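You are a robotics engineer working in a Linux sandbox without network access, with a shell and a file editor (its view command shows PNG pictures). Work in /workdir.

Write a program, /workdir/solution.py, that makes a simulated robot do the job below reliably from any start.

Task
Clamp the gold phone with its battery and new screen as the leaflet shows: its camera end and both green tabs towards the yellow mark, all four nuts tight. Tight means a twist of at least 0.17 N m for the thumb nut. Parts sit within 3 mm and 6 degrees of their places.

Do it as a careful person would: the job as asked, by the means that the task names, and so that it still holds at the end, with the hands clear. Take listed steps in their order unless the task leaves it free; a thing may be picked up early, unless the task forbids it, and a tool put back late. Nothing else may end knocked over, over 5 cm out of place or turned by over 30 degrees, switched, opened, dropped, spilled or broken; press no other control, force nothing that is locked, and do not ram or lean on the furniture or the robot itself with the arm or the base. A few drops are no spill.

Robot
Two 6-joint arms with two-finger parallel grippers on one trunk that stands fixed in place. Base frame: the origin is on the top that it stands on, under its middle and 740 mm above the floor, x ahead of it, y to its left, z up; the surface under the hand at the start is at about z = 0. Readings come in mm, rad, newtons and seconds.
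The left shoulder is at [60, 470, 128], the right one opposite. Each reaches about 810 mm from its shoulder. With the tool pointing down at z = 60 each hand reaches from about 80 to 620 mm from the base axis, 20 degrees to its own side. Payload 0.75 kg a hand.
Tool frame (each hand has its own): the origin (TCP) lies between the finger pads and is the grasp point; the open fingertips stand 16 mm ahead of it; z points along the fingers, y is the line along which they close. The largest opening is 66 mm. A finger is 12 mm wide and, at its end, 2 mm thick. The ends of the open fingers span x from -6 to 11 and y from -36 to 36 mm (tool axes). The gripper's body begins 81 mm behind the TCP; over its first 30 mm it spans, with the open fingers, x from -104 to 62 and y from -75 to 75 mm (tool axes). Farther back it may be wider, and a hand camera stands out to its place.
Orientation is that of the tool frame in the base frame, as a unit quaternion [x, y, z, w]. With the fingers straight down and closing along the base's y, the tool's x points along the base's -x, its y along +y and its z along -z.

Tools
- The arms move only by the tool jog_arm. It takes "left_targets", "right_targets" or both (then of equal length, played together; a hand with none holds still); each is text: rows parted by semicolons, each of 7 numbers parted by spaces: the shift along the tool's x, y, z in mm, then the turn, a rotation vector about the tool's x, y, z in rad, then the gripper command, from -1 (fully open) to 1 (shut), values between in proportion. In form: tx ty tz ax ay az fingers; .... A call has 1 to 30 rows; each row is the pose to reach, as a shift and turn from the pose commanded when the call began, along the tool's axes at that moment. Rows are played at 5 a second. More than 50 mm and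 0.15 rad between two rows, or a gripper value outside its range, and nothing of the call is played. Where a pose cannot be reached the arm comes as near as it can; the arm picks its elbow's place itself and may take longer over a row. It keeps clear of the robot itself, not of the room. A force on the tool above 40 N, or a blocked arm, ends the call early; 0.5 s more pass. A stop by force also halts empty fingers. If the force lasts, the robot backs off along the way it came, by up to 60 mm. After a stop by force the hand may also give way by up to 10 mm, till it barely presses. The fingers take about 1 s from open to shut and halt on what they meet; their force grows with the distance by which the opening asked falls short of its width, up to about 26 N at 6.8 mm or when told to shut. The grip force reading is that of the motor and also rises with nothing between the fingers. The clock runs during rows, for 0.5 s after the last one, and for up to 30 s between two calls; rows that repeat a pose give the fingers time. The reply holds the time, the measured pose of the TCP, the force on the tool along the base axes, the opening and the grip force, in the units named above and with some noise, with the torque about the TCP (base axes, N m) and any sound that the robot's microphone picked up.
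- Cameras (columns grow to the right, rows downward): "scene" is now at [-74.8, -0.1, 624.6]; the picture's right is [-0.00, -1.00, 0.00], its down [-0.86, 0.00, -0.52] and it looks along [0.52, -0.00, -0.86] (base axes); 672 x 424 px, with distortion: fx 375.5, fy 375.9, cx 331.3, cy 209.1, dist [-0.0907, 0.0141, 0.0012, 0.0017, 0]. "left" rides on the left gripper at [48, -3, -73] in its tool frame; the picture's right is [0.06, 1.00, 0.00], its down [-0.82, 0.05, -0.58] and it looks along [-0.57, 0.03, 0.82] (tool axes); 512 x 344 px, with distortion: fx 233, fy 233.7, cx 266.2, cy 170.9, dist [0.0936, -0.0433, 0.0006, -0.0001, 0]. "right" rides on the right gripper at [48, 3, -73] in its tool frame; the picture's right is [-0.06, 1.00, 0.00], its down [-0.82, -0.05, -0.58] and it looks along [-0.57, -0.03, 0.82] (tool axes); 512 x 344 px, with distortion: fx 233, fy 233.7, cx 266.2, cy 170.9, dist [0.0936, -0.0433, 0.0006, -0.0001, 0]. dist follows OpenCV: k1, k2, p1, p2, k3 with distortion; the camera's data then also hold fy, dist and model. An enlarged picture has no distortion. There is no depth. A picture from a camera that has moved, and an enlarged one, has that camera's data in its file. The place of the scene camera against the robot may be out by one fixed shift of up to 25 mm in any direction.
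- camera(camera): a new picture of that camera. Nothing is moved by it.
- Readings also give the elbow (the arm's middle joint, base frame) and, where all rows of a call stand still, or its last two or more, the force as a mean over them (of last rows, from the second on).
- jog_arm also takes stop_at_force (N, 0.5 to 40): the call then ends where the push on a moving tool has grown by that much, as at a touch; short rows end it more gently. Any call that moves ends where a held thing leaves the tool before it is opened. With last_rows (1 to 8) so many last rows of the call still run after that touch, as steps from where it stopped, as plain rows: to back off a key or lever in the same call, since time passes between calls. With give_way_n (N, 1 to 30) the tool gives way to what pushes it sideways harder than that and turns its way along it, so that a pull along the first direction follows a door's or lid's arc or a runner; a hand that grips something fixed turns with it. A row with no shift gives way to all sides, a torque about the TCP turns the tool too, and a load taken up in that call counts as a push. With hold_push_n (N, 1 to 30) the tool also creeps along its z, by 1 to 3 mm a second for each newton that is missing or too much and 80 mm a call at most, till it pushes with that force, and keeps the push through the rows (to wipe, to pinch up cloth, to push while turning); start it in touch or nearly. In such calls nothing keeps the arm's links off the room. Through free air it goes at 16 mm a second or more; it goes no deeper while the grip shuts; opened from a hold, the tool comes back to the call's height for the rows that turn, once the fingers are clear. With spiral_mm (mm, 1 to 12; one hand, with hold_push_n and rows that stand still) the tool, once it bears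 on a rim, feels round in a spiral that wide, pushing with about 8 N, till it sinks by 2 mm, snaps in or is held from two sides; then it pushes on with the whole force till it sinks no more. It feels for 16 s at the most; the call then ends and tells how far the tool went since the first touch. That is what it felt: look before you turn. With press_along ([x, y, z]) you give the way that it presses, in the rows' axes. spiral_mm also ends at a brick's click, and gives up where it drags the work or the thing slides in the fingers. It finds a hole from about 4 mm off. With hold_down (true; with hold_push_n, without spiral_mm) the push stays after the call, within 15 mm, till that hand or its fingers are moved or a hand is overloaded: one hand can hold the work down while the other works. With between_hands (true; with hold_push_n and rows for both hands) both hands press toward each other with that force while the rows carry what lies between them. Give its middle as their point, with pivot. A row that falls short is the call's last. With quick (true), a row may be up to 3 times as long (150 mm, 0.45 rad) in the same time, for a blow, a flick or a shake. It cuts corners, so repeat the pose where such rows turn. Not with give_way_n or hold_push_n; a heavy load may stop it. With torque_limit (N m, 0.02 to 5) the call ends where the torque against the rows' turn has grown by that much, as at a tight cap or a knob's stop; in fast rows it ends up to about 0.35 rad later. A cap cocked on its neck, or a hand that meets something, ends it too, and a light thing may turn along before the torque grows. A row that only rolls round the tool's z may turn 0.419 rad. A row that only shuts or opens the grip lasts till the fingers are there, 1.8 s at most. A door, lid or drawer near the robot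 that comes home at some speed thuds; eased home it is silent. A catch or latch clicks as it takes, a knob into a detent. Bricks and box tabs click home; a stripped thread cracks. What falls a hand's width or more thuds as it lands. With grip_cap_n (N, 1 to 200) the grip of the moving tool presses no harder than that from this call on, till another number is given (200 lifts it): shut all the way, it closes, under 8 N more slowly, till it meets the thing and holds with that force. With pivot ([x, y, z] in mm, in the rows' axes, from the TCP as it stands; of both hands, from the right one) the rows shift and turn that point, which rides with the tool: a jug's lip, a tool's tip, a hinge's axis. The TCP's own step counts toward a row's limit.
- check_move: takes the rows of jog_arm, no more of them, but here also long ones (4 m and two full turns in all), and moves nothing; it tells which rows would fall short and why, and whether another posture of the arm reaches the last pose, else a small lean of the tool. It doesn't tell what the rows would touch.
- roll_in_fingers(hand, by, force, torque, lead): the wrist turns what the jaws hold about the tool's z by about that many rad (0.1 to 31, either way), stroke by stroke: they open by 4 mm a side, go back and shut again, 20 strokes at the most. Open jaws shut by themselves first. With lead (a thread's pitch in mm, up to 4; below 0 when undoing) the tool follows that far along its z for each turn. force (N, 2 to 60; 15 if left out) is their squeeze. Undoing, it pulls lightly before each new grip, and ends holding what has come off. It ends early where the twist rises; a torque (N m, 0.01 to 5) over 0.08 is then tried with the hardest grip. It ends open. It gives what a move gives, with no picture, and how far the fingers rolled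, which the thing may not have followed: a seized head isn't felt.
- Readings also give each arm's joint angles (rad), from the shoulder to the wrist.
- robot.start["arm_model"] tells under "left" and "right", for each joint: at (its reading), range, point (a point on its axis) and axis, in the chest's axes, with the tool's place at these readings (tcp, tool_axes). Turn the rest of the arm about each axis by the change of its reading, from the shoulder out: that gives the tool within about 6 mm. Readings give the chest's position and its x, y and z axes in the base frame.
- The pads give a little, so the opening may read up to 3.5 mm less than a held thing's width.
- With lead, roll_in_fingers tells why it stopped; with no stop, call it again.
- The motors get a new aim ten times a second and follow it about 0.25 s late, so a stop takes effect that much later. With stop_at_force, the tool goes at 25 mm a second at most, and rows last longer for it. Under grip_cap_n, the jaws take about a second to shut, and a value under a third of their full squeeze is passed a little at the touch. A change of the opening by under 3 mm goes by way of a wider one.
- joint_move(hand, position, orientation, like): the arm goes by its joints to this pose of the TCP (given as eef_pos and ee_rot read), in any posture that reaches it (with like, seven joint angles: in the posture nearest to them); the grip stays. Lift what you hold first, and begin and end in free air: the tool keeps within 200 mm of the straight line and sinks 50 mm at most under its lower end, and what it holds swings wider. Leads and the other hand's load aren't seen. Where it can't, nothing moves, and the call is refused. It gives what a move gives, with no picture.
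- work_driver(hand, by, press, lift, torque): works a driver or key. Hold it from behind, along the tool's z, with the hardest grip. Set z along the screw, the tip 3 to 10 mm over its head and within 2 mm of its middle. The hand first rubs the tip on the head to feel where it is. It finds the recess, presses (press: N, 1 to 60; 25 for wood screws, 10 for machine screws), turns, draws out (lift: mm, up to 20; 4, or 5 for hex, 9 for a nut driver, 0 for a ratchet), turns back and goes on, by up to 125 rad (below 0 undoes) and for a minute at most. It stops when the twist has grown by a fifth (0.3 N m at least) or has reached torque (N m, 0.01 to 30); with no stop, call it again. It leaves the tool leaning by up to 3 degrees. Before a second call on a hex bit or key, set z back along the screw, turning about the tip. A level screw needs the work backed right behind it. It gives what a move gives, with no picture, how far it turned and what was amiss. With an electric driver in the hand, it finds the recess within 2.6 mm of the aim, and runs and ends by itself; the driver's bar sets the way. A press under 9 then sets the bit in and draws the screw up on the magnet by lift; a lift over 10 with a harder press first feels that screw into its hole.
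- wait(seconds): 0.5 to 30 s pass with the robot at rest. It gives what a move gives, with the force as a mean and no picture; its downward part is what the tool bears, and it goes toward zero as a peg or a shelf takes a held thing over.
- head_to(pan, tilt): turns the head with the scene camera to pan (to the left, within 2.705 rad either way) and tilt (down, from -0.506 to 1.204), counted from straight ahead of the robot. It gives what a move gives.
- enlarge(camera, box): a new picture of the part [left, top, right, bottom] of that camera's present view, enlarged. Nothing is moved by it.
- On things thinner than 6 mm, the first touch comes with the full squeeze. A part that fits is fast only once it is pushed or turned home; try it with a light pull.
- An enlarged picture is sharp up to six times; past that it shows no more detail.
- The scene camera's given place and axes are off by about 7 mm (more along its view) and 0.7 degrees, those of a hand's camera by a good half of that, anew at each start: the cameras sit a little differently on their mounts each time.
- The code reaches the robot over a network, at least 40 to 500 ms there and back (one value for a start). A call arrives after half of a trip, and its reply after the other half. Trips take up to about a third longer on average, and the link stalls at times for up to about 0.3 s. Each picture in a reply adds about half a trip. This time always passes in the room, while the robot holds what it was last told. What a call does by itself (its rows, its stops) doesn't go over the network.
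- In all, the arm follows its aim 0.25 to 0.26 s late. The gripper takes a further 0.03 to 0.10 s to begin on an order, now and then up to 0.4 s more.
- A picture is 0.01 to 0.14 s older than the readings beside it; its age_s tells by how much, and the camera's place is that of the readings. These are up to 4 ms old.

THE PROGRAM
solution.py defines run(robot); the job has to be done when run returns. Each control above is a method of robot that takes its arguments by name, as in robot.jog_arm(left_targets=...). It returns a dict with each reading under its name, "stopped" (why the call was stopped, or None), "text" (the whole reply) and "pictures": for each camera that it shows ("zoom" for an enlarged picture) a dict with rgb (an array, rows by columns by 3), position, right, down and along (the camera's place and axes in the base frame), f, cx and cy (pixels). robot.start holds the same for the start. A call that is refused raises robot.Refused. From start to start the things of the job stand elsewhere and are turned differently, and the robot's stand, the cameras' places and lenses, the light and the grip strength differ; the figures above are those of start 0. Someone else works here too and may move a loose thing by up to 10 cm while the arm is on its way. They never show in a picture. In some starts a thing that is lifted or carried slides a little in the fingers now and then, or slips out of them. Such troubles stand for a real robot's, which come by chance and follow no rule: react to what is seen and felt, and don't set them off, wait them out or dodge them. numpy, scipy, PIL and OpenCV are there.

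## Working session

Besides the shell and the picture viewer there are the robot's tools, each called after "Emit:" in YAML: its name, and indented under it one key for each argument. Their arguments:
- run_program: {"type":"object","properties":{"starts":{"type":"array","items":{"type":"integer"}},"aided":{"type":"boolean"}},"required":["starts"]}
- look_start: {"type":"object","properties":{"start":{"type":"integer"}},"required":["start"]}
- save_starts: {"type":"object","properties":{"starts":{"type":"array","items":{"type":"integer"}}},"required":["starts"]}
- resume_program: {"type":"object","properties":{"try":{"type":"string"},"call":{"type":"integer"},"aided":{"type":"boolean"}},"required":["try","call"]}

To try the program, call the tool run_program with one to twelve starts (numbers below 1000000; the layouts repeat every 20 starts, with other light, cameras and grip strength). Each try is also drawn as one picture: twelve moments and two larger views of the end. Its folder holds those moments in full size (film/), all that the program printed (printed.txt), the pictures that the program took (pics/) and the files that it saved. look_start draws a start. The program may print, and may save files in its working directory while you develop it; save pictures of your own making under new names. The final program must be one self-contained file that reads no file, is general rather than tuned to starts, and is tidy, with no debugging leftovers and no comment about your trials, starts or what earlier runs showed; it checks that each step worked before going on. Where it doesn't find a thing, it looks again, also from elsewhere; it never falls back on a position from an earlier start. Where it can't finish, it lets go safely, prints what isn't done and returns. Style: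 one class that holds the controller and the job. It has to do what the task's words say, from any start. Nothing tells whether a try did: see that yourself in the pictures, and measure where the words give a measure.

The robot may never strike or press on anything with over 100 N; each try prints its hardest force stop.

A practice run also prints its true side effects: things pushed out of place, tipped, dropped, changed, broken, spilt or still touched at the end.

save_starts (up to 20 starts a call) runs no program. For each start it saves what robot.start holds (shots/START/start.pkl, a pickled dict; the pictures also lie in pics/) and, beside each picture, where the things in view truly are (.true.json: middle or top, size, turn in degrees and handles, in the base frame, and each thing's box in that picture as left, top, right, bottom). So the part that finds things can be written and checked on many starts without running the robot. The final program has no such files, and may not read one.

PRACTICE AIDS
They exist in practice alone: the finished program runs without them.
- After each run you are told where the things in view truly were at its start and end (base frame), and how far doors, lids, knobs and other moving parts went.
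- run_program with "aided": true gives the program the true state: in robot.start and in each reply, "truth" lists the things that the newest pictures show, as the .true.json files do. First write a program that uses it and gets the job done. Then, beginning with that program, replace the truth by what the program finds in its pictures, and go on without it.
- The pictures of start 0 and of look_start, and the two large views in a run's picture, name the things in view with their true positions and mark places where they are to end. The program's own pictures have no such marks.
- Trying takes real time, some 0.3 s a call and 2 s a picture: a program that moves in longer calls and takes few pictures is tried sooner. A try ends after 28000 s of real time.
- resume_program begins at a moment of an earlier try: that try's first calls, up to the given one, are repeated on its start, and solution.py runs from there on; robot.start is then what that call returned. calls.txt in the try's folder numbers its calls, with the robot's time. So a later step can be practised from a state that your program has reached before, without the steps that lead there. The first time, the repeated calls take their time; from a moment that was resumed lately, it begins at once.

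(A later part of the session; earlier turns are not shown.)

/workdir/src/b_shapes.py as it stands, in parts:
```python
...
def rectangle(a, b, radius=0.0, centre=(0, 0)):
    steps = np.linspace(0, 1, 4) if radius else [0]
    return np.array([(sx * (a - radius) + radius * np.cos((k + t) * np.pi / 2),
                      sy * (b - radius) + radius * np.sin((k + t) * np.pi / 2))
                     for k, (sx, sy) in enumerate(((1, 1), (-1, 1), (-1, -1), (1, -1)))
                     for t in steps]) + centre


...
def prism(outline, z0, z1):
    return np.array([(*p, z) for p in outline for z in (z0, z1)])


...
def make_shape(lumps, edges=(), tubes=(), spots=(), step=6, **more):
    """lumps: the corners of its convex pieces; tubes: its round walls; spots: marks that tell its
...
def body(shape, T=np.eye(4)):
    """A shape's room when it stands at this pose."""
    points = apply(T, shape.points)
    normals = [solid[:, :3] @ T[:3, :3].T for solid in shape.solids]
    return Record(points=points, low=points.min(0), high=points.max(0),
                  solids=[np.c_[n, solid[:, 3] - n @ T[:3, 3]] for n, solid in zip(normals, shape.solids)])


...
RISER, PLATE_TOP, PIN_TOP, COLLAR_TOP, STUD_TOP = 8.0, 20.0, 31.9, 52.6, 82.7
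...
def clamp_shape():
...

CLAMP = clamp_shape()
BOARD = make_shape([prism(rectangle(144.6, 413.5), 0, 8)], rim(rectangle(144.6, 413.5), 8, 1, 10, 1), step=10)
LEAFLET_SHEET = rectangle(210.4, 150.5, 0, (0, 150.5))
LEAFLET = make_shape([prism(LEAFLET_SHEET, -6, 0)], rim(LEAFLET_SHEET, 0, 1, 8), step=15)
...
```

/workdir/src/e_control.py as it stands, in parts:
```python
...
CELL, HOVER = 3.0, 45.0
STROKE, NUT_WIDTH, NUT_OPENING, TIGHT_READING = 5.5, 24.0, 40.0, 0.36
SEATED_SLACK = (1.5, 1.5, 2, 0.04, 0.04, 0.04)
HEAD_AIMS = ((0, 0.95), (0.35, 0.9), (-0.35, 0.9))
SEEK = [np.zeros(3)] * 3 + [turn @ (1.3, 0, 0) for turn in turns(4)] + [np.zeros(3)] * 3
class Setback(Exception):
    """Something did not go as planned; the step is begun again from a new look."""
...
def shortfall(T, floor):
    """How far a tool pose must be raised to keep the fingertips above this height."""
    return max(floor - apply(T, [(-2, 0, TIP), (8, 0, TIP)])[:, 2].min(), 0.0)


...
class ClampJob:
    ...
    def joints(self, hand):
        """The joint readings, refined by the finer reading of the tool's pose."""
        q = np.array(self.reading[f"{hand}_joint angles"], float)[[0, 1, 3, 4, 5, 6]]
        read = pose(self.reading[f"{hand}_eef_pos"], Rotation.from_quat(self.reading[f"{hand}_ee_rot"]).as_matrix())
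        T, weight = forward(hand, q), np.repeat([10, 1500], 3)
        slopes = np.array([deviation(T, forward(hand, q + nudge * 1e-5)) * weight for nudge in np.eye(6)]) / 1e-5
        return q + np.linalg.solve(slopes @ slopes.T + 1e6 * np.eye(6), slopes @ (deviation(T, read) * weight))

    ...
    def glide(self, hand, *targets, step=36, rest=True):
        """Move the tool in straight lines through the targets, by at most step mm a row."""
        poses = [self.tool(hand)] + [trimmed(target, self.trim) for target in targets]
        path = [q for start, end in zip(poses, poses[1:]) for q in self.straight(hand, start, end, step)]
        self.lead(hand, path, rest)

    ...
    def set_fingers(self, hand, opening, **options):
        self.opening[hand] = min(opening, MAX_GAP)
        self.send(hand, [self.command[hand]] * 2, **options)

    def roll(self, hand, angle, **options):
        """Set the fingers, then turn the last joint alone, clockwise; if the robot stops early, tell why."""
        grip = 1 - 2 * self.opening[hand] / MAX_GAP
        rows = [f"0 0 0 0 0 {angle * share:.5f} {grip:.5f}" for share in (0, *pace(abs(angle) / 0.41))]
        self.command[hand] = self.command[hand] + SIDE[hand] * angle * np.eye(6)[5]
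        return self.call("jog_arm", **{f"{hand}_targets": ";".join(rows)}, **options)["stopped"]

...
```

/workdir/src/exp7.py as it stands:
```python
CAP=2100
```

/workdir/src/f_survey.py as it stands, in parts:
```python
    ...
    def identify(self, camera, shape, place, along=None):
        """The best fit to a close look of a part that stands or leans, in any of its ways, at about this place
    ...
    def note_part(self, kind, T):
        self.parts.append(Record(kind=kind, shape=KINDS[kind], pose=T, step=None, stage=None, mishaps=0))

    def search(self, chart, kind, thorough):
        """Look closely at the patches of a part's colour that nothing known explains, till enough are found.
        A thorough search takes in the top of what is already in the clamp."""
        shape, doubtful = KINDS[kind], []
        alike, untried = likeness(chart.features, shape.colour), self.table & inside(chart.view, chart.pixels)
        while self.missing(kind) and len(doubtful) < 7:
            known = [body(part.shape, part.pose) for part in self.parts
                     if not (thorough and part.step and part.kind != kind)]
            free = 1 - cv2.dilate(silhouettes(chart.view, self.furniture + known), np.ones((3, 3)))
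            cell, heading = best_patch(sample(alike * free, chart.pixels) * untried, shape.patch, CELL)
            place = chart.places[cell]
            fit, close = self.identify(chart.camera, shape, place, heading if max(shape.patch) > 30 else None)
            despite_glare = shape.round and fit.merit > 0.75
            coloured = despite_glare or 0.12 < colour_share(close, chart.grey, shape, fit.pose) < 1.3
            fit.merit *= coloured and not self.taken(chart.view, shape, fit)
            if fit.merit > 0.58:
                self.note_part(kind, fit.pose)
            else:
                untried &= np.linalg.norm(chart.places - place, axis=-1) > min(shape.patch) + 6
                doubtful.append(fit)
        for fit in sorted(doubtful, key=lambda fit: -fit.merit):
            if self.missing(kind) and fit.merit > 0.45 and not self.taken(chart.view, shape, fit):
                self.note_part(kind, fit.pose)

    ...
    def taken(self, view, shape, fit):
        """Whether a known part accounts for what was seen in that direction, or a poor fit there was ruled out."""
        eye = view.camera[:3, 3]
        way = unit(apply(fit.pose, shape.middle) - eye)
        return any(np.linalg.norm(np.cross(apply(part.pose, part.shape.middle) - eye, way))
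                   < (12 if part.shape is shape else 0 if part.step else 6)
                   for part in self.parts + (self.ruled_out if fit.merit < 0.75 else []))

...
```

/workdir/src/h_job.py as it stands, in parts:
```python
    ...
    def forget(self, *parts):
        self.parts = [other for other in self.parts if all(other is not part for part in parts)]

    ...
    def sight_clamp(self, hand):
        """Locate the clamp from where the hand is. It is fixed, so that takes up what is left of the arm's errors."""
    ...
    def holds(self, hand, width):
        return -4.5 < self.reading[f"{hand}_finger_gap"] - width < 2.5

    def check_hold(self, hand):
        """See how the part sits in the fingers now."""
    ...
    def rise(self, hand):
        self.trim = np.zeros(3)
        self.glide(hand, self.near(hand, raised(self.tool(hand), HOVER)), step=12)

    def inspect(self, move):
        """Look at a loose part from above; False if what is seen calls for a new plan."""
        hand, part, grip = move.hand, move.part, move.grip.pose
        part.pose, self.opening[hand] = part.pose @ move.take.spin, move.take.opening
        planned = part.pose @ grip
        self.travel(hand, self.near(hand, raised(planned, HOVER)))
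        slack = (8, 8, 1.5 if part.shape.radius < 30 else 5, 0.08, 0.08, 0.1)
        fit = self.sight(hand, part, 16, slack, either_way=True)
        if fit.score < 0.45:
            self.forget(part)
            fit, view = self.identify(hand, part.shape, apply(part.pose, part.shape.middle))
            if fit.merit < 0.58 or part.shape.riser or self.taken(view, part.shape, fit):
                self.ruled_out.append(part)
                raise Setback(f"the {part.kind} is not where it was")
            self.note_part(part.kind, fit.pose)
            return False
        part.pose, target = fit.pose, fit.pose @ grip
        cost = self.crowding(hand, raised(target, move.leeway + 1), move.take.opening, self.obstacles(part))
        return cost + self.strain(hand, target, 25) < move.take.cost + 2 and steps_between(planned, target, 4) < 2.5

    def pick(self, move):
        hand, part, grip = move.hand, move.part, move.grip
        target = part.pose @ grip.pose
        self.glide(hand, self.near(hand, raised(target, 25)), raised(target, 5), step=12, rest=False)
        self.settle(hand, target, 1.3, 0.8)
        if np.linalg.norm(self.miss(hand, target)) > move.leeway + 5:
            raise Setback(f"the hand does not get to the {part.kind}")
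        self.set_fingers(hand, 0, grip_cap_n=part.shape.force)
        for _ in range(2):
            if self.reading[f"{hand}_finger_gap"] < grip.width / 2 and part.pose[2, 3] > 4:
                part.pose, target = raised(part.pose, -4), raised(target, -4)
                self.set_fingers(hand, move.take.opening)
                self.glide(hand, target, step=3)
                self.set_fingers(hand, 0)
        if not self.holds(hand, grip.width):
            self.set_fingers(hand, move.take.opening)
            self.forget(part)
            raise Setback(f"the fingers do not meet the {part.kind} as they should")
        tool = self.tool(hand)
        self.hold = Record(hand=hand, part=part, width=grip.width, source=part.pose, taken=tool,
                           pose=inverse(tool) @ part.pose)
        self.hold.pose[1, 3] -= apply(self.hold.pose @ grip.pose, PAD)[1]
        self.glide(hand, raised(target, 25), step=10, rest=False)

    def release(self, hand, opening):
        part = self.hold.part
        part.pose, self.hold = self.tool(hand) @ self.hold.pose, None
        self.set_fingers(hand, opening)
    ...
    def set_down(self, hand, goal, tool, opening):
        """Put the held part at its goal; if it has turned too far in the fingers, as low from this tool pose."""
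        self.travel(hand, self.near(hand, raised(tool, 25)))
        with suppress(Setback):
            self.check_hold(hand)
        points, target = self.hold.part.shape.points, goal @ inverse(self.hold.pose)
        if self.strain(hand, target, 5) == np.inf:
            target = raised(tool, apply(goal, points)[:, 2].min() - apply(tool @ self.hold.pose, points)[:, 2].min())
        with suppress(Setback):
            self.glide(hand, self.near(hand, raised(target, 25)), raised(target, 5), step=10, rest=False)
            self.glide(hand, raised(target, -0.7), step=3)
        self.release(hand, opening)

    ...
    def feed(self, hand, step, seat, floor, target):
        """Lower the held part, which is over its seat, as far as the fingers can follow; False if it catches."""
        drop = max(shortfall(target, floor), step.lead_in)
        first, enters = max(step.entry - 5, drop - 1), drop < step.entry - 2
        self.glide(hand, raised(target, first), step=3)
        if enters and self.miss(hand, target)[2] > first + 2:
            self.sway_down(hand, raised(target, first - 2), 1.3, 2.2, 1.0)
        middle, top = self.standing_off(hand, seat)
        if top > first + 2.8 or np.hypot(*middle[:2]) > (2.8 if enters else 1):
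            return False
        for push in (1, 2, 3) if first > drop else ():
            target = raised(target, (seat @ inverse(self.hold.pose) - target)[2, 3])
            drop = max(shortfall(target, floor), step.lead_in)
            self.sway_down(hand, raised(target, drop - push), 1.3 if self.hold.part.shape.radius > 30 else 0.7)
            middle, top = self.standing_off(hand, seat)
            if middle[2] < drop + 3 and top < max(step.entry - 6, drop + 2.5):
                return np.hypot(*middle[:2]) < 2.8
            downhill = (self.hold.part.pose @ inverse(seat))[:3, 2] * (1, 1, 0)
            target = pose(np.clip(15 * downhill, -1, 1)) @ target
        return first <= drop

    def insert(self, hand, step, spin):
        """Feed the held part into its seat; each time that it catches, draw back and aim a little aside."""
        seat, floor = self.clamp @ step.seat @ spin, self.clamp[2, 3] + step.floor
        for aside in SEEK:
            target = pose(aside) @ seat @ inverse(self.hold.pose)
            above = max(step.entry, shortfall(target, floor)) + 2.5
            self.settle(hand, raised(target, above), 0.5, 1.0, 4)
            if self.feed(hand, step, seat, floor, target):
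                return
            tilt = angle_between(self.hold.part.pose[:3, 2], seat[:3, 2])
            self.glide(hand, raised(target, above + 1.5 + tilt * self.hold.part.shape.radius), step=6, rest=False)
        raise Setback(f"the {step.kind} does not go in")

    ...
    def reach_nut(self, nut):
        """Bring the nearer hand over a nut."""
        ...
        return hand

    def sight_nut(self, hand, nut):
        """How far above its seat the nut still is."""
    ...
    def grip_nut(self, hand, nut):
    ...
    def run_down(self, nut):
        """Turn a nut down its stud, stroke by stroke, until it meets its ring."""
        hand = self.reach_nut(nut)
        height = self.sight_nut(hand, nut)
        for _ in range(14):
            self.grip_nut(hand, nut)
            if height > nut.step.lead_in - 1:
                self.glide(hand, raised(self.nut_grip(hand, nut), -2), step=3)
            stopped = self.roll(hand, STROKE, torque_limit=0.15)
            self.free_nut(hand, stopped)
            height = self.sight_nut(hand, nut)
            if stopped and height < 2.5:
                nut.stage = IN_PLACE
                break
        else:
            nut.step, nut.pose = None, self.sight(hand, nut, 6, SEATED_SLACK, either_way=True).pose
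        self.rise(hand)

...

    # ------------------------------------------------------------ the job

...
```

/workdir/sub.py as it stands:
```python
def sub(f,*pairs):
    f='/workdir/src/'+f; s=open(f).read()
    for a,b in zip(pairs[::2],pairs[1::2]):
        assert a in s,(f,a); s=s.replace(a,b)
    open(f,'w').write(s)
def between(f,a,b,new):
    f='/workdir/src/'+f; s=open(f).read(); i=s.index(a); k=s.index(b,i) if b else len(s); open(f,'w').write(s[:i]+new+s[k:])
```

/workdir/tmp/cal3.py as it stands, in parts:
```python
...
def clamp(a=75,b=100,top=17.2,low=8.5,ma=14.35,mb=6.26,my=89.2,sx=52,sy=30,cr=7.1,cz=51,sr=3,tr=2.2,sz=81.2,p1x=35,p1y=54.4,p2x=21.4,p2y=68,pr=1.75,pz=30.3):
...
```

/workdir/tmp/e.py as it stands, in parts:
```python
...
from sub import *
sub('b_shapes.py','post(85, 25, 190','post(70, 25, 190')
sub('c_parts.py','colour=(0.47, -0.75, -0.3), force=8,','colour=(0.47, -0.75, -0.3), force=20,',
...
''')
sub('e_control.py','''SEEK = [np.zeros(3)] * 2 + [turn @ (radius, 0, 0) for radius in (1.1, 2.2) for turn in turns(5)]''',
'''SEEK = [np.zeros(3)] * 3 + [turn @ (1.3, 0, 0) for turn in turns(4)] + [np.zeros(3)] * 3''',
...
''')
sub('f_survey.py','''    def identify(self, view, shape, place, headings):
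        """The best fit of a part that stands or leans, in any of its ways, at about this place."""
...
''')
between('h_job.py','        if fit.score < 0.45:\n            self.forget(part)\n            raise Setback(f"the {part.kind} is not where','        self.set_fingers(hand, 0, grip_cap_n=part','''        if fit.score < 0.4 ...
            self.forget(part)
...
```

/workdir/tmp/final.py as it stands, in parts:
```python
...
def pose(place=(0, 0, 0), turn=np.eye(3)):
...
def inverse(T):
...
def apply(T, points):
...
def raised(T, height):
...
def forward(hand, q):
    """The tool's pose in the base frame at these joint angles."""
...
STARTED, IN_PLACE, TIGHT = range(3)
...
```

```bash
cd /workdir && python3 - <<'P'
from sub import *
sub('b_shapes.py','CLAMP = clamp_shape()\n','CLAMP = clamp_shape()\nYELLOW_MARK = make_shape([prism(rectangle(16, 8, 0, (0, 89)), PLATE_TOP - 1, PLATE_TOP)])\n')
sub('f_survey.py','''        A thorough search takes in the top of what is already in the clamp."""''','''        A thorough search takes in the yellow mark and the top of what is already in the clamp."""''',
'''            known = [body(part.shape, part.pose) for part in self.parts
                     if not (thorough and part.step and part.kind != kind)]
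''','''            known = [body(part.shape, part.pose) for part in self.parts
                     if not (thorough and part.step and part.kind != kind)]
            known += [] if thorough else [body(YELLOW_MARK, self.clamp)]
''')
between('h_job.py','        if fit.score < 0.45:\n            self.forget(part)','        part.pose, target = fit.pose, fit.pose @ grip','''        if fit.score < 0.65 and not part.shape.riser:
            self.forget(part)
            other, view = self.identify(hand, part.shape, apply(part.pose, part.shape.middle))
            if other.merit > max(fit.score + 0.05, 0.58) and not self.taken(view, part.shape, other):
                self.note_part(part.kind, other.pose)
                return False
            self.parts.append(part)
        if fit.score < 0.45:
            self.forget(part)
            self.ruled_out.append(part)
            raise Setback(f"the {part.kind} is not where it was")
''')
sub('h_job.py','''        self.glide(hand, raised(target, 25), step=10, rest=False)

    def release''','''        self.glide(hand, raised(target, 25), step=10, rest=False)
        with suppress(Setback):
            self.check_hold(hand)

    def release''',
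'''        if top > first + 2.8 or np.hypot(*middle[:2]) > (2.8 if enters else 1):
''','''        if top > first + 2.8 or np.hypot(*middle[:2]) > 2.8 or abs(middle[:2]).max() > 1.1 and not enters:
''','if middle[2] < drop + 3 and top','if middle[2] < drop + 2 + push and top',
'''        seat, floor = self.clamp @ step.seat @ spin, self.clamp[2, 3] + step.floor
        for aside in SEEK:
            target = pose(aside) @ seat @ inverse(self.hold.pose)
            above = max(step.entry, shortfall(target, floor)) + 2.5
''','''        for aside in SEEK:
            seat, floor = self.clamp @ step.seat @ spin, self.clamp[2, 3] + step.floor
            target = seat @ inverse(self.hold.pose)
            if shortfall(target, floor) < step.entry - 2:
                target = pose(aside) @ target
            above = max(step.entry, shortfall(target, floor)) + 2.5
''','''step=6, rest=False)
        raise Setback(f"the {step.kind} does not go in")''','''step=6)
            with suppress(Setback):
                self.sight_clamp(hand)
        raise Setback(f"the {step.kind} does not go in")''')
between('h_job.py','        hand = self.reach_nut(nut)\n        if self.sight_nut(hand, nut) < 3:','    # ------------------------------------------------------------ the job','''        hand, twists = self.reach_nut(nut), [0]
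        if self.sight_nut(hand, nut) < 3:
            self.grip_nut(hand, nut)
            while len(twists) <= 16 and twists[-1] < AMPLE_TWIST and self.holds(hand, NUT_WIDTH):
                self.roll(hand, 0.06)
                twists.append(-forward(hand, self.joints(hand))[:3, 2] @ self.reading[f"{hand}_torque"])
            self.set_fingers(hand, NUT_OPENING)
        nut.stage = TIGHT if max(twists) > ENOUGH_TWIST else STARTED
        self.rise(hand)

''')
sub('e_control.py','STROKE, NUT_WIDTH, NUT_OPENING, TIGHT_READING = 5.5, 24.0, 40.0, 0.36\n','STROKE, NUT_WIDTH, NUT_OPENING = 5.5, 24.0, 40.0\nENOUGH_TWIST, AMPLE_TWIST = 0.32, 0.36  # as read, with about 0.1 N m of the wrist\'s friction\n')
P
./build.sh src/exp7.py && timeout 550 python3 -m tmp.mock runs/021_start17 1 | tail -5
```

```text
The phone is clamped and all four nuts are tight.
362 654.8
```

```bash
cd /workdir && timeout 550 python3 -m tmp.smoke runs/024_start0 | tail -5
```

```text
end of log (42, 'enlarge')
[20 51s 0.1m] CAL left True 8 [ 0.   -0.09  0.57  4.42 -0.54 -1.03] [ 5.  -4.5 -7.8 -0.1 -0.1 -0.3] [360.93  39.38  -1.13]
[37 105s 0.2m] CAL right True 16 [ 0.92  0.27 -0.33 -2.81 -0.51  0.29] [ 0.1 -1.3 -4.1 -0.  -0.2  0.2] [374.7   49.39  -0.54]
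[41 113s 0.3m]   sight corner stop score 0.11 n 11 [-1.2 -4.  -3.2  2.1 -0.1  0.1]
```

Emit:
run_program:
  starts: [45,46,48,50,52,53,55,59,44,49,57,58]
  aided: true

```text
start 45: the program ran to its end; ended at 1846 s after 865 calls; force stops 0; side effects: none; picture: runs/026_start45/film.png
truly, at the start (base frame, mm): corner stop middle [181.0, 117.0, 14.0], turned 108.0 degrees; corner stop middle [187.0, 54.0, 14.0], turned 62.0 degrees; corner stop middle [112.0, -13.0, 14.0], turned 15.0 degrees; corner stop middle [274.0, -328.0, 22.0], turned -170.0 degrees; silicone mat middle [277.0, 411.0, 19.0], turned -90.0 degrees; blue battery middle [372.0, 256.0, 18.0], turned -90.0 degrees; gold phone body middle [277.0, 256.0, 20.0], turned -90.0 degrees; new screen middle [467.0, 256.0, 18.0], turned -90.0 degrees; foam pad middle [372.0, 411.0, 20.0], turned -90.0 degrees; pressure plate middle [493.0, 475.0, 26.0], turned 91.0 degrees; cross bar middle [434.0, -375.0, 10.0], turned -108.0 degrees; cross bar middle [467.0, -239.0, 13.0], turned 143.0 degrees; buffer ring middle [446.0, -163.0, 13.0], turned 174.0 degrees; buffer ring middle [258.0, 6.0, 13.0], turned 94.0 degrees; buffer ring middle [432.0, -93.0, 13.0], turned -106.0 degrees; buffer ring middle [193.0, -151.0, 5.0], turned -151.0 degrees
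truly, at the end (base frame, mm): corner stop middle [344.0, 112.0, 34.0], turned 90.0 degrees; corner stop middle [400.0, 112.0, 34.0], turned 0.0 degrees; corner stop middle [400.0, -10.0, 34.0], turned -89.0 degrees; corner stop middle [344.0, -10.0, 34.0], turned 180.0 degrees; silicone mat middle [372.0, 50.0, 22.0], turned 90.0 degrees; gold phone body middle [372.0, 52.0, 29.0], turned -90.0 degrees; new screen middle [372.0, 51.0, 34.0], turned -90.0 degrees; foam pad middle [373.0, 50.0, 40.0], turned -90.0 degrees; pressure plate middle [372.0, 50.0, 58.0], turned 90.0 degrees; cross bar middle [372.0, 20.0, 58.0], turned 0.0 degrees; cross bar middle [373.0, 80.0, 58.0], turned 0.0 degrees; buffer ring middle [424.0, 21.0, 68.0], turned -175.0 degrees; buffer ring middle [320.0, 20.0, 68.0], turned 109.0 degrees; buffer ring middle [320.0, 82.0, 68.0], turned -98.0 degrees; buffer ring middle [423.0, 81.0, 68.0], turned -113.0 degrees; thumb nut middle [424.0, 81.0, 79.0], turned 90.0 degrees
Trying again: the corner stop is not where it was.
Trying again: stopped in row 17 (left hand): the held thing left the tool; the commanded pose is now the measured one.
Trying again: stopped in row 1 (left hand): the held thing left the tool; the commanded pose is now the measured one.
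Trying again: stopped in row 1 (left hand): the held thing left the tool; the commanded pose is now the measured one.
Trying again: stopped in row 5 (left hand): the held thing left the tool; the commanded pose is now the measured one.
Trying again: stopped in row 5 (left hand): the held thing left the tool; the commanded pose is now the measured one.
Trying again: stopped in row 8 (left hand): the held thing left the tool; the commanded pose is now the measured one.
Trying again: the buffer ring does not sit as it should.
The phone is clamped and all four nuts are tight.

start 46: the program ran to its end; ended at 1791 s after 846 calls; force stops 0; side effects: none; picture: runs/026_start46/film.png
truly, at the start (base frame, mm): corner stop middle [167.0, -29.0, 14.0], turned 94.0 degrees; corner stop middle [183.0, -219.0, 14.0], turned 86.0 degrees; corner stop middle [542.0, -182.0, 14.0], turned -118.0 degrees; corner stop middle [430.0, -288.0, 22.0], turned 70.0 degrees; silicone mat middle [277.0, 411.0, 19.0], turned -90.0 degrees; blue battery middle [372.0, 256.0, 18.0], turned -90.0 degrees; gold phone body middle [277.0, 256.0, 20.0], turned -90.0 degrees; new screen middle [467.0, 256.0, 18.0], turned -90.0 degrees; foam pad middle [372.0, 411.0, 20.0], turned -90.0 degrees; pressure plate middle [546.0, 449.0, 18.0], turned -87.0 degrees; cross bar middle [407.0, -157.0, 13.0], turned 23.0 degrees; cross bar middle [492.0, -194.0, 13.0], turned -90.0 degrees; buffer ring middle [273.0, -330.0, 13.0], turned 79.0 degrees; buffer ring middle [237.0, 90.0, 13.0], turned 73.0 degrees; buffer ring middle [485.0, -63.0, 13.0], turned -169.0 degrees; buffer ring middle [314.0, -79.0, 13.0], turned -153.0 degrees
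truly, at the end (base frame, mm): corner stop middle [401.0, -11.0, 34.0], turned -90.0 degrees; corner stop middle [401.0, 112.0, 34.0], turned 0.0 degrees; corner stop middle [344.0, 112.0, 34.0], turned 90.0 degrees; corner stop middle [344.0, -11.0, 34.0], turned 180.0 degrees; silicone mat middle [372.0, 51.0, 22.0], turned -90.0 degrees; gold phone body middle [372.0, 50.0, 29.0], turned -90.0 degrees; foam pad middle [372.0, 50.0, 40.0], turned -90.0 degrees; pressure plate middle [373.0, 50.0, 58.0], turned -90.0 degrees; cross bar middle [373.0, 21.0, 58.0], turned 0.0 degrees; cross bar middle [373.0, 80.0, 58.0], turned 0.0 degrees; buffer ring middle [425.0, 81.0, 68.0], turned 174.0 degrees; buffer ring middle [424.0, 21.0, 68.0], turned -138.0 degrees; thumb nut middle [321.0, 21.0, 79.0], turned 128.0 degrees; thumb nut middle [425.0, 21.0, 79.0], turned -112.0 degrees; thumb nut middle [321.0, 81.0, 79.0], turned -80.0 degrees; thumb nut middle [425.0, 81.0, 79.0], turned 145.0 degrees
Trying again: stopped in row 11 (left hand): the held thing left the tool; the commanded pose is now the measured one.
The phone is clamped and all four nuts are tight.

start 48: the program ran to its end; ended at 884 s after 390 calls; force stops 0; side effects: none; picture: runs/026_start48/film.png
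truly, at the start (base frame, mm): corner stop middle [211.0, -3.0, 14.0], turned -98.0 degrees; corner stop middle [140.0, -61.0, 14.0], turned -49.0 degrees; corner stop middle [198.0, -282.0, 14.0], turned -79.0 degrees; corner stop middle [497.0, -85.0, 22.0], turned 71.0 degrees; silicone mat middle [277.0, 361.0, 19.0], turned -90.0 degrees; blue battery middle [372.0, 206.0, 18.0], turned -90.0 degrees; gold phone body middle [277.0, 206.0, 20.0], turned -90.0 degrees; new screen middle [467.0, 206.0, 18.0], turned -90.0 degrees; foam pad middle [372.0, 361.0, 20.0], turned -90.0 degrees; pressure plate middle [514.0, 373.0, 25.0], turned 29.0 degrees; cross bar middle [246.0, -448.0, 5.0], turned 146.0 degrees; cross bar middle [516.0, -294.0, 13.0], turned -102.0 degrees; buffer ring middle [319.0, -269.0, 13.0], turned 146.0 degrees; buffer ring middle [194.0, 90.0, 5.0], turned -115.0 degrees; buffer ring middle [221.0, -116.0, 9.0], turned -153.0 degrees; buffer ring middle [375.0, -197.0, 13.0], turned 106.0 degrees
truly, at the end (base frame, mm): corner stop middle [400.0, 62.0, 34.0], turned 0.0 degrees; corner stop middle [400.0, -60.0, 34.0], turned -90.0 degrees; corner stop middle [344.0, -60.0, 34.0], turned 179.0 degrees; corner stop middle [343.0, 61.0, 35.0], turned 90.0 degrees; silicone mat middle [370.0, 0.0, 37.0], turned -88.0 degrees; blue battery middle [372.0, 206.0, 18.0], turned -90.0 degrees; gold phone body middle [277.0, 206.0, 20.0], turned -90.0 degrees; new screen middle [467.0, 206.0, 18.0], turned -90.0 degrees; foam pad middle [372.0, 361.0, 20.0], turned -90.0 degrees; pressure plate middle [514.0, 373.0, 25.0], turned 29.0 degrees; cross bar middle [246.0, -448.0, 5.0], turned 146.0 degrees; cross bar middle [516.0, -294.0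, 13.0], turned -102.0 degrees; buffer ring middle [319.0, -269.0, 13.0], turned 146.0 degrees; buffer ring middle [194.0, 90.0, 5.0], turned -115.0 degrees; buffer ring middle [221.0, -115.0, 9.0], turned -151.0 degrees; buffer ring middle [375.0, -197.0, 13.0], turned 106.0 degrees
Trying again: stopped in row 21 (left hand): the held thing left the tool; the commanded pose is now the measured one.
Trying again: the fingers do not meet the silicone mat as they should.
Trying again: no silicone mat is found within reach.
Trying again: no silicone mat is found within reach.
Trying again: no silicone mat is found within reach.
Trying again: no silicone mat is found within reach.
Trying again: no silicone mat is found within reach.
Trying again: no silicone mat is found within reach.
Trying again: no silicone mat is found within reach.
Trying again: no silicone mat is found within reach.
Giving up: the silicone mat could not be put on.
Not done: put on a silicone mat, put on a gold phone, put on a battery, put on a new screen, put on a foam pad, put on a pressure plate, put on a cross bar, put on a cross bar, put on a buffer ring, put on a buffer ring, put on a buffer ring, put on a buffer ring, put on a thumb nut, put on a thumb nut, put on a thumb nut, put on a thumb nut, tighten a thumb nut, tighten a thumb nut, tighten a thumb nut, tighten a thumb nut.

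start 50: the program ran to its end; ended at 1825 s after 791 calls; force stops 0; side effects: none; picture: runs/026_start50/film.png
truly, at the start (base frame, mm): corner stop middle [240.0, -49.0, 22.0], turned -140.0 degrees; corner stop middle [428.0, -326.0, 22.0], turned 33.0 degrees; corner stop middle [119.0, -317.0, 14.0], turned -119.0 degrees; corner stop middle [477.0, -392.0, 14.0], turned -52.0 degrees; silicone mat middle [277.0, 411.0, 19.0], turned -90.0 degrees; blue battery middle [372.0, 256.0, 18.0], turned -90.0 degrees; gold phone body middle [277.0, 256.0, 20.0], turned -90.0 degrees; new screen middle [467.0, 256.0, 18.0], turned -90.0 degrees; foam pad middle [372.0, 411.0, 20.0], turned -90.0 degrees; pressure plate middle [552.0, 392.0, 19.0], turned 23.0 degrees; cross bar middle [442.0, -194.0, 13.0], turned -90.0 degrees; cross bar middle [540.0, -235.0, 11.0], turned -174.0 degrees; buffer ring middle [325.0, -221.0, 13.0], turned 142.0 degrees; buffer ring middle [186.0, -167.0, 5.0], turned 144.0 degrees; buffer ring middle [219.0, -363.0, 5.0], turned -55.0 degrees; buffer ring middle [337.0, -123.0, 13.0], turned 137.0 degrees
truly, at the end (base frame, mm): corner stop middle [343.0, -9.0, 34.0], turned 180.0 degrees; corner stop middle [400.0, -9.0, 34.0], turned -89.0 degrees; corner stop middle [343.0, 113.0, 34.0], turned 90.0 degrees; corner stop middle [400.0, 113.0, 34.0], turned 0.0 degrees; silicone mat middle [371.0, 52.0, 22.0], turned -90.0 degrees; gold phone body middle [371.0, 53.0, 29.0], turned -90.0 degrees; new screen middle [371.0, 52.0, 34.0], turned -91.0 degrees; foam pad middle [372.0, 52.0, 40.0], turned -90.0 degrees; pressure plate middle [371.0, 51.0, 58.0], turned -90.0 degrees; cross bar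 middle [372.0, 22.0, 58.0], turned 180.0 degrees; cross bar middle [371.0, 82.0, 58.0], turned 0.0 degrees; buffer ring middle [320.0, 82.0, 68.0], turned -174.0 degrees; buffer ring middle [423.0, 82.0, 68.0], turned -174.0 degrees; buffer ring middle [423.0, 22.0, 68.0], turned 137.0 degrees; thumb nut middle [319.0, 22.0, 79.0], turned 101.0 degrees; thumb nut middle [320.0, 82.0, 79.0], turned -81.0 degrees
Trying again: the corner stop does not sit as it should.
Trying again: the cross bar is not where it was.
The phone is clamped and all four nuts are tight.

start 52: the program ran to its end; ended at 1848 s after 769 calls; force stops 0; side effects: none; picture: runs/026_start52/film.png
truly, at the start (base frame, mm): corner stop middle [344.0, -272.0, 22.0], turned 1.0 degrees; corner stop middle [217.0, -367.0, 13.0], turned -101.0 degrees; corner stop middle [312.0, -215.0, 22.0], turned 25.0 degrees; corner stop middle [233.0, -252.0, 22.0], turned 148.0 degrees; silicone mat middle [277.0, 411.0, 19.0], turned -90.0 degrees; blue battery middle [372.0, 256.0, 18.0], turned -90.0 degrees; gold phone body middle [277.0, 256.0, 20.0], turned -90.0 degrees; new screen middle [467.0, 256.0, 18.0], turned -90.0 degrees; foam pad middle [372.0, 411.0, 20.0], turned -90.0 degrees; pressure plate middle [518.0, 484.0, 23.0], turned 74.0 degrees; cross bar middle [442.0, -194.0, 13.0], turned -90.0 degrees; cross bar middle [482.0, -302.0, 13.0], turned -158.0 degrees; buffer ring middle [462.0, -81.0, 13.0], turned -95.0 degrees; buffer ring middle [576.0, -238.0, 5.0], turned 156.0 degrees; buffer ring middle [240.0, -389.0, 5.0], turned -52.0 degrees; buffer ring middle [301.0, -327.0, 13.0], turned 94.0 degrees
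truly, at the end (base frame, mm): corner stop middle [400.0, -10.0, 34.0], turned -90.0 degrees; corner stop middle [344.0, 113.0, 34.0], turned 90.0 degrees; corner stop middle [400.0, 113.0, 34.0], turned 0.0 degrees; corner stop middle [344.0, -10.0, 34.0], turned 180.0 degrees; silicone mat middle [371.0, 52.0, 22.0], turned -90.0 degrees; gold phone body middle [373.0, 51.0, 29.0], turned -90.0 degrees; new screen middle [372.0, 52.0, 34.0], turned -90.0 degrees; foam pad middle [372.0, 52.0, 40.0], turned -90.0 degrees; pressure plate middle [372.0, 51.0, 58.0], turned 90.0 degrees; cross bar middle [372.0, 81.0, 58.0], turned 0.0 degrees; cross bar middle [372.0, 21.0, 58.0], turned 0.0 degrees; buffer ring middle [423.0, 21.0, 68.0], turned -97.0 degrees; buffer ring middle [424.0, 81.0, 68.0], turned 127.0 degrees; buffer ring middle [321.0, 82.0, 68.0], turned 23.0 degrees; buffer ring middle [320.0, 21.0, 68.0], turned 7.0 degrees; thumb nut middle [424.0, 21.0, 79.0], turned -81.0 degrees
The phone is clamped and all four nuts are tight.

start 53: the program ran to its end; ended at 1630 s after 779 calls; force stops 0; side effects: none; picture: runs/026_start53/film.png
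truly, at the start (base frame, mm): corner stop middle [473.0, -77.0, 22.0], turned 176.0 degrees; corner stop middle [369.0, -224.0, 22.0], turned -169.0 degrees; corner stop middle [295.0, -99.0, 22.0], turned 76.0 degrees; corner stop middle [77.0, -253.0, 14.0], turned 51.0 degrees; silicone mat middle [277.0, 411.0, 19.0], turned -90.0 degrees; blue battery middle [372.0, 256.0, 18.0], turned -90.0 degrees; gold phone body middle [277.0, 256.0, 20.0], turned -90.0 degrees; new screen middle [467.0, 256.0, 18.0], turned -90.0 degrees; foam pad middle [372.0, 411.0, 20.0], turned -90.0 degrees; pressure plate middle [502.0, 464.0, 26.0], turned -164.0 degrees; cross bar middle [262.0, -356.0, 11.0], turned -112.0 degrees; cross bar middle [492.0, -194.0, 13.0], turned -90.0 degrees; buffer ring middle [190.0, 91.0, 5.0], turned -93.0 degrees; buffer ring middle [562.0, -229.0, 5.0], turned -69.0 degrees; buffer ring middle [147.0, -163.0, 5.0], turned -133.0 degrees; buffer ring middle [472.0, -323.0, 13.0], turned -108.0 degrees
truly, at the end (base frame, mm): corner stop middle [401.0, 112.0, 34.0], turned 0.0 degrees; corner stop middle [344.0, -10.0, 34.0], turned -180.0 degrees; corner stop middle [400.0, -10.0, 34.0], turned -90.0 degrees; corner stop middle [344.0, 112.0, 34.0], turned 90.0 degrees; silicone mat middle [372.0, 51.0, 22.0], turned -90.0 degrees; gold phone body middle [373.0, 50.0, 29.0], turned -90.0 degrees; new screen middle [373.0, 50.0, 34.0], turned -90.0 degrees; foam pad middle [373.0, 50.0, 40.0], turned -90.0 degrees; pressure plate middle [373.0, 50.0, 58.0], turned 90.0 degrees; cross bar middle [373.0, 21.0, 58.0], turned 0.0 degrees; cross bar middle [373.0, 80.0, 58.0], turned 180.0 degrees; buffer ring middle [321.0, 20.0,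 68.0], turned -81.0 degrees; buffer ring middle [320.0, 82.0, 68.0], turned -113.0 degrees; buffer ring middle [425.0, 80.0, 68.0], turned -88.0 degrees; thumb nut middle [320.0, 81.0, 79.0], turned 53.0 degrees; thumb nut middle [424.0, 81.0, 79.0], turned -69.0 degrees
The phone is clamped and all four nuts are tight.

start 55: the program ran to its end; ended at 1632 s after 752 calls; force stops 0; side effects: none; picture: runs/026_start55/film.png
truly, at the start (base frame, mm): corner stop middle [346.0, -122.0, 22.0], turned 134.0 degrees; corner stop middle [188.0, -4.0, 14.0], turned 103.0 degrees; corner stop middle [557.0, -280.0, 14.0], turned 112.0 degrees; corner stop middle [496.0, -426.0, 14.0], turned 60.0 degrees; silicone mat middle [277.0, 411.0, 19.0], turned -90.0 degrees; blue battery middle [372.0, 256.0, 18.0], turned -90.0 degrees; gold phone body middle [277.0, 256.0, 20.0], turned -90.0 degrees; new screen middle [467.0, 256.0, 18.0], turned -90.0 degrees; foam pad middle [372.0, 411.0, 20.0], turned -90.0 degrees; pressure plate middle [544.0, 374.0, 22.0], turned 13.0 degrees; cross bar middle [465.0, -233.0, 13.0], turned -47.0 degrees; cross bar middle [440.0, -332.0, 13.0], turned 6.0 degrees; buffer ring middle [255.0, -20.0, 13.0], turned 148.0 degrees; buffer ring middle [433.0, -145.0, 13.0], turned -139.0 degrees; buffer ring middle [477.0, -68.0, 13.0], turned -117.0 degrees; buffer ring middle [341.0, -332.0, 13.0], turned -32.0 degrees
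truly, at the end (base frame, mm): corner stop middle [344.0, 113.0, 34.0], turned 90.0 degrees; corner stop middle [400.0, 113.0, 34.0], turned -2.0 degrees; corner stop middle [344.0, -10.0, 34.0], turned 180.0 degrees; corner stop middle [400.0, -10.0, 34.0], turned -90.0 degrees; silicone mat middle [372.0, 51.0, 22.0], turned -90.0 degrees; gold phone body middle [372.0, 52.0, 29.0], turned -90.0 degrees; new screen middle [372.0, 52.0, 34.0], turned -90.0 degrees; foam pad middle [371.0, 52.0, 40.0], turned -90.0 degrees; pressure plate middle [372.0, 51.0, 58.0], turned -90.0 degrees; cross bar middle [372.0, 82.0, 58.0], turned -180.0 degrees; cross bar middle [372.0, 21.0, 58.0], turned 180.0 degrees; buffer ring middle [321.0, 21.0, 68.0], turned -170.0 degrees; buffer ring middle [424.0, 82.0, 68.0], turned -80.0 degrees; buffer ring middle [321.0, 81.0, 68.0], turned -19.0 degrees; thumb nut middle [320.0, 82.0, 79.0], turned -151.0 degrees; thumb nut middle [424.0, 81.0, 79.0], turned 19.0 degrees
Trying again: the corner stop is not where it was.
The phone is clamped and all four nuts are tight.

start 59: the program ran to its end; ended at 1804 s after 827 calls; force stops 0; side effects: none; picture: runs/026_start59/film.png
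truly, at the start (base frame, mm): corner stop middle [284.0, -288.0, 22.0], turned -92.0 degrees; corner stop middle [238.0, -6.0, 22.0], turned -64.0 degrees; corner stop middle [472.0, -81.0, 22.0], turned 91.0 degrees; corner stop middle [367.0, -362.0, 22.0], turned -64.0 degrees; silicone mat middle [277.0, 361.0, 19.0], turned -90.0 degrees; blue battery middle [372.0, 206.0, 18.0], turned -90.0 degrees; gold phone body middle [277.0, 206.0, 20.0], turned -90.0 degrees; new screen middle [467.0, 206.0, 18.0], turned -90.0 degrees; foam pad middle [372.0, 361.0, 20.0], turned -90.0 degrees; pressure plate middle [504.0, 349.0, 26.0], turned -7.0 degrees; cross bar middle [188.0, -94.0, 10.0], turned -169.0 degrees; cross bar middle [492.0, -244.0, 13.0], turned -90.0 degrees; buffer ring middle [389.0, -241.0, 13.0], turned 87.0 degrees; buffer ring middle [377.0, -164.0, 13.0], turned -35.0 degrees; buffer ring middle [173.0, -30.0, 5.0], turned -118.0 degrees; buffer ring middle [129.0, -211.0, 5.0], turned 88.0 degrees
truly, at the end (base frame, mm): corner stop middle [344.0, -60.0, 34.0], turned 180.0 degrees; corner stop middle [400.0, -60.0, 34.0], turned -90.0 degrees; corner stop middle [344.0, 62.0, 34.0], turned 90.0 degrees; corner stop middle [401.0, 62.0, 34.0], turned 0.0 degrees; silicone mat middle [372.0, 1.0, 22.0], turned -90.0 degrees; gold phone body middle [373.0, 0.0, 29.0], turned -90.0 degrees; new screen middle [373.0, 2.0, 34.0], turned -90.0 degrees; foam pad middle [373.0, 2.0, 40.0], turned -90.0 degrees; pressure plate middle [372.0, 0.0, 58.0], turned -90.0 degrees; cross bar middle [371.0, -30.0, 58.0], turned 0.0 degrees; cross bar middle [371.0, 31.0, 58.0], turned -180.0 degrees; buffer ring middle [424.0, -29.0, 68.0], turned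 110.0 degrees; buffer ring middle [425.0, 31.0, 68.0], turned -31.0 degrees; buffer ring middle [320.0, -29.0, 68.0], turned -140.0 degrees; buffer ring middle [321.0, 30.0, 68.0], turned -56.0 degrees; thumb nut middle [424.0, 31.0, 79.0], turned -125.0 degrees
Trying again: the corner stop is not where it was.
The phone is clamped and all four nuts are tight.

start 44: the program ran to its end; ended at 1957 s after 806 calls; force stops 0; side effects: none; picture: runs/026_start44/film.png
truly, at the start (base frame, mm): corner stop middle [187.0, -341.0, 14.0], turned -163.0 degrees; corner stop middle [371.0, -284.0, 22.0], turned 65.0 degrees; corner stop middle [500.0, -300.0, 22.0], turned -65.0 degrees; silicone mat middle [277.0, 411.0, 19.0], turned -90.0 degrees; blue battery middle [372.0, 256.0, 18.0], turned -90.0 degrees; gold phone body middle [277.0, 256.0, 20.0], turned -90.0 degrees; new screen middle [467.0, 256.0, 18.0], turned -90.0 degrees; foam pad middle [372.0, 411.0, 20.0], turned -90.0 degrees; pressure plate middle [534.0, 456.0, 19.0], turned 83.0 degrees; cross bar middle [199.0, -203.0, 9.0], turned 109.0 degrees; cross bar middle [492.0, -194.0, 13.0], turned -90.0 degrees; buffer ring middle [164.0, 94.0, 5.0], turned 6.0 degrees; buffer ring middle [403.0, -372.0, 5.0], turned 36.0 degrees; buffer ring middle [415.0, -176.0, 13.0], turned 31.0 degrees; buffer ring middle [247.0, -56.0, 13.0], turned -62.0 degrees; thumb nut middle [215.0, 31.0, 12.0], turned 97.0 degrees
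truly, at the end (base frame, mm): corner stop middle [344.0, 112.0, 34.0], turned 90.0 degrees; corner stop middle [344.0, -10.0, 34.0], turned 179.0 degrees; corner stop middle [400.0, -10.0, 34.0], turned -90.0 degrees; corner stop middle [401.0, 112.0, 34.0], turned 0.0 degrees; silicone mat middle [372.0, 52.0, 22.0], turned -90.0 degrees; gold phone body middle [372.0, 51.0, 29.0], turned -90.0 degrees; foam pad middle [373.0, 51.0, 40.0], turned -90.0 degrees; pressure plate middle [373.0, 50.0, 58.0], turned 90.0 degrees; cross bar middle [372.0, 21.0, 58.0], turned 0.0 degrees; cross bar middle [372.0, 81.0, 58.0], turned 0.0 degrees; buffer ring middle [321.0, 82.0, 68.0], turned 132.0 degrees; buffer ring middle [425.0, 82.0, 68.0], turned 107.0 degrees; buffer ring middle [424.0, 21.0, 68.0], turned -47.0 degrees; thumb nut middle [320.0, 81.0, 79.0], turned -140.0 degrees; thumb nut middle [424.0, 81.0, 79.0], turned 103.0 degrees; thumb nut middle [424.0, 21.0, 79.0], turned -170.0 degrees
Trying again: the fingers do not meet the buffer ring as they should.
The phone is clamped and all four nuts are tight.

start 49: the program ran to its end; ended at 2009 s after 836 calls; force stops 0; side effects: none; picture: runs/026_start49/film.png
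truly, at the start (base frame, mm): corner stop middle [488.0, 2.0, 22.0], turned -137.0 degrees; corner stop middle [233.0, -23.0, 22.0], turned 69.0 degrees; corner stop middle [150.0, -9.0, 14.0], turned 172.0 degrees; silicone mat middle [277.0, 411.0, 19.0], turned -90.0 degrees; blue battery middle [372.0, 256.0, 18.0], turned -90.0 degrees; gold phone body middle [277.0, 256.0, 20.0], turned -90.0 degrees; new screen middle [467.0, 256.0, 18.0], turned -90.0 degrees; foam pad middle [372.0, 411.0, 20.0], turned -90.0 degrees; pressure plate middle [494.0, 400.0, 28.0], turned 16.0 degrees; cross bar middle [266.0, -372.0, 10.0], turned -91.0 degrees; cross bar middle [622.0, -254.0, 5.0], turned 131.0 degrees; buffer ring middle [480.0, -47.0, 13.0], turned 88.0 degrees; buffer ring middle [255.0, 122.0, 13.0], turned 60.0 degrees; buffer ring middle [219.0, -303.0, 9.0], turned 82.0 degrees; buffer ring middle [120.0, -144.0, 5.0], turned 71.0 degrees; thumb nut middle [168.0, -316.0, 7.0], turned -67.0 degrees
truly, at the end (base frame, mm): corner stop middle [344.0, 113.0, 34.0], turned 90.0 degrees; corner stop middle [400.0, 113.0, 34.0], turned 0.0 degrees; corner stop middle [400.0, -9.0, 34.0], turned -90.0 degrees; corner stop middle [343.0, -9.0, 34.0], turned 180.0 degrees; silicone mat middle [372.0, 53.0, 22.0], turned -90.0 degrees; gold phone body middle [372.0, 51.0, 29.0], turned -90.0 degrees; new screen middle [371.0, 52.0, 34.0], turned -90.0 degrees; foam pad middle [372.0, 51.0, 40.0], turned -90.0 degrees; pressure plate middle [372.0, 51.0, 58.0], turned -90.0 degrees; cross bar middle [371.0, 21.0, 58.0], turned 0.0 degrees; cross bar middle [372.0, 82.0, 58.0], turned -1.0 degrees; buffer ring middle [320.0, 83.0, 68.0], turned 80.0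 degrees; buffer ring middle [424.0, 22.0, 68.0], turned 114.0 degrees; thumb nut middle [320.0, 82.0, 79.0], turned -25.0 degrees; thumb nut middle [424.0, 22.0, 79.0], turned 146.0 degrees; thumb nut middle [424.0, 82.0, 79.0], turned 169.0 degrees
Trying again: stopped in row 9 (left hand): the held thing left the tool; the commanded pose is now the measured one.
The phone is clamped and all four nuts are tight.

start 57: the program ran to its end; ended at 1923 s after 772 calls; force stops 0; side effects: none; picture: runs/026_start57/film.png
truly, at the start (base frame, mm): corner stop middle [136.0, 192.0, 14.0], turned 107.0 degrees; corner stop middle [349.0, -164.0, 22.0], turned 58.0 degrees; corner stop middle [77.0, -48.0, 14.0], turned 149.0 degrees; corner stop middle [226.0, -161.0, 22.0], turned 81.0 degrees; silicone mat middle [227.0, 411.0, 19.0], turned -90.0 degrees; blue battery middle [322.0, 256.0, 18.0], turned -90.0 degrees; gold phone body middle [227.0, 256.0, 20.0], turned -90.0 degrees; new screen middle [417.0, 256.0, 18.0], turned -90.0 degrees; foam pad middle [322.0, 411.0, 20.0], turned -90.0 degrees; pressure plate middle [463.0, 419.0, 25.0], turned -16.0 degrees; cross bar middle [386.0, -367.0, 11.0], turned 94.0 degrees; cross bar middle [408.0, -135.0, 13.0], turned 82.0 degrees; buffer ring middle [278.0, -213.0, 13.0], turned 31.0 degrees; buffer ring middle [224.0, 17.0, 13.0], turned 101.0 degrees; buffer ring middle [348.0, -329.0, 13.0], turned 179.0 degrees; buffer ring middle [238.0, -87.0, 13.0], turned 129.0 degrees
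truly, at the end (base frame, mm): corner stop middle [350.0, 113.0, 34.0], turned 0.0 degrees; corner stop middle [350.0, -10.0, 34.0], turned -90.0 degrees; corner stop middle [294.0, 113.0, 34.0], turned 90.0 degrees; corner stop middle [294.0, -10.0, 34.0], turned -180.0 degrees; silicone mat middle [322.0, 52.0, 22.0], turned -90.0 degrees; gold phone body middle [322.0, 51.0, 29.0], turned -90.0 degrees; new screen middle [322.0, 52.0, 34.0], turned -90.0 degrees; foam pad middle [322.0, 51.0, 40.0], turned -90.0 degrees; pressure plate middle [321.0, 52.0, 58.0], turned -90.0 degrees; cross bar middle [321.0, 22.0, 58.0], turned 180.0 degrees; cross bar middle [321.0, 82.0, 58.0], turned 0.0 degrees; buffer ring middle [270.0, 81.0, 68.0], turned 62.0 degrees; buffer ring middle [373.0, 22.0, 68.0], turned -81.0 degrees; buffer ring middle [374.0, 82.0, 68.0], turned 171.0 degrees; buffer ring middle [270.0, 22.0, 68.0], turned 8.0 degrees; thumb nut middle [270.0, 22.0, 79.0], turned 130.0 degrees
Trying again: the cross bar does not sit as it should.
The phone is clamped and all four nuts are tight.

start 58: the program ran to its end; ended at 1699 s after 845 calls; force stops 0; side effects: none; picture: runs/026_start58/film.png
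truly, at the start (base frame, mm): corner stop middle [246.0, -212.0, 22.0], turned -128.0 degrees; corner stop middle [137.0, -231.0, 14.0], turned -26.0 degrees; corner stop middle [315.0, -89.0, 22.0], turned 160.0 degrees; corner stop middle [195.0, -196.0, 22.0], turned 9.0 degrees; silicone mat middle [227.0, 411.0, 19.0], turned -90.0 degrees; blue battery middle [322.0, 256.0, 18.0], turned -90.0 degrees; gold phone body middle [227.0, 256.0, 20.0], turned -90.0 degrees; new screen middle [417.0, 256.0, 18.0], turned -90.0 degrees; foam pad middle [322.0, 411.0, 20.0], turned -90.0 degrees; pressure plate middle [505.0, 395.0, 19.0], turned 21.0 degrees; cross bar middle [173.0, 44.0, 13.0], turned 27.0 degrees; cross bar middle [418.0, -251.0, 13.0], turned 98.0 degrees; buffer ring middle [217.0, -23.0, 13.0], turned -84.0 degrees; buffer ring middle [369.0, -144.0, 13.0], turned -1.0 degrees; buffer ring middle [338.0, -346.0, 9.0], turned -82.0 degrees; buffer ring middle [201.0, -347.0, 9.0], turned 35.0 degrees
truly, at the end (base frame, mm): corner stop middle [294.0, 113.0, 34.0], turned 90.0 degrees; corner stop middle [351.0, -9.0, 34.0], turned -90.0 degrees; corner stop middle [294.0, -9.0, 34.0], turned 180.0 degrees; corner stop middle [351.0, 113.0, 34.0], turned 0.0 degrees; silicone mat middle [322.0, 52.0, 22.0], turned -90.0 degrees; gold phone body middle [323.0, 51.0, 29.0], turned -90.0 degrees; new screen middle [322.0, 51.0, 34.0], turned -90.0 degrees; foam pad middle [323.0, 52.0, 40.0], turned -90.0 degrees; pressure plate middle [323.0, 51.0, 58.0], turned -90.0 degrees; cross bar middle [322.0, 21.0, 58.0], turned 0.0 degrees; cross bar middle [323.0, 81.0, 58.0], turned 180.0 degrees; buffer ring middle [271.0, 23.0, 68.0], turned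 -93.0 degrees; buffer ring middle [375.0, 82.0, 68.0], turned 113.0 degrees; buffer ring middle [270.0, 82.0, 68.0], turned -109.0 degrees; thumb nut middle [270.0, 22.0, 79.0], turned 31.0 degrees; thumb nut middle [271.0, 82.0, 79.0], turned -80.0 degrees
The phone is clamped and all four nuts are tight.
```

```bash
cd /workdir && cp solution.py tmp/sol_026.py && ./sum.sh 26 48 | cut -c1-700; ./sum.sh 26 45 | cut -c1-1800
```

```text
48  s0.14 S20 |60 0r:w~v |86 1r:~v |105 2l:~v |129 3r c4 L15 stage: |147 3l:~v |171 4l: <181 seat stopped in row 21 (left hand): the held thing le> S20 |206 4l c6 t20 L26: s0.49 <224 pick the fingers do not meet the silicone mat as they> S20 <243 plan no silicone mat is found within reach> S20 |262 4l c6 t9 L10: <264 plan no silicone mat is found within reach> S20 |283 4l c11 t21 L28: <286 plan no silicone mat is found within reach> S20 <305 plan no silicone mat is found within reach> S20 |318 4r c8 t21 L24 stage: <322 plan no silicone mat is found within reach> S20 <341 plan no silicone mat is found within reach> S20 |360 4r c13 t20 L33 stage: <364 plan no silicone mat is found within reach
45  s0.12 S20 |61 0r: s0.15 <64 advance the corner stop is not where it was> s0.12 S20 |69 0r:wX~v |100 1r L15:~v |122 2l:w~v |148 3l:~v |170 4l: <180 seat stopped in row 17 (left hand): the held thing le> S20 |185 4l c10 t18 stage: <194 set_down stopped in row 1 (left hand): the held thing> S20 |199 4l c10 t20 L20 stage: s0.47 <208 set_down stopped in row 1 (left hand): the held thing> S20 |213 4l c7 t23 L38: |215 4l c11 t22 stage: |229 4l:Xw~v |259 5l:~v |280 6l:v |301 7l:~v |322 8l:~v |343 9l t11 L11:wv |365 10r c1 L13:w~v |389 11r c3 stage: |403 11l: <413 pick stopped in row 5 (left hand): the held thing lef> s0.13 S20 |419 11l: <426 pick stopped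 in row 5 (left hand): the held thing lef> s0.13 S20 |432 11l L13: <441 seat stopped in row 8 (left hand): the held thing lef> s0.09 S20 |447 11l:~v |466 12l:~v |487 13r c1 L15:~v s0.46 <512 seat the buffer ring does not sit as it should> S20 |516 14l c2 L15:~v |538 15r c1 L15:~v |560 16l:vooooooO |619 17r c2 L30:vooooooO |681 18r c1 L15:wvooooooO |752 19r c3 L30:vooooooO.........-0.45 .....-0.45 ..-0.38 ......-0.46  END 865 1846s
```

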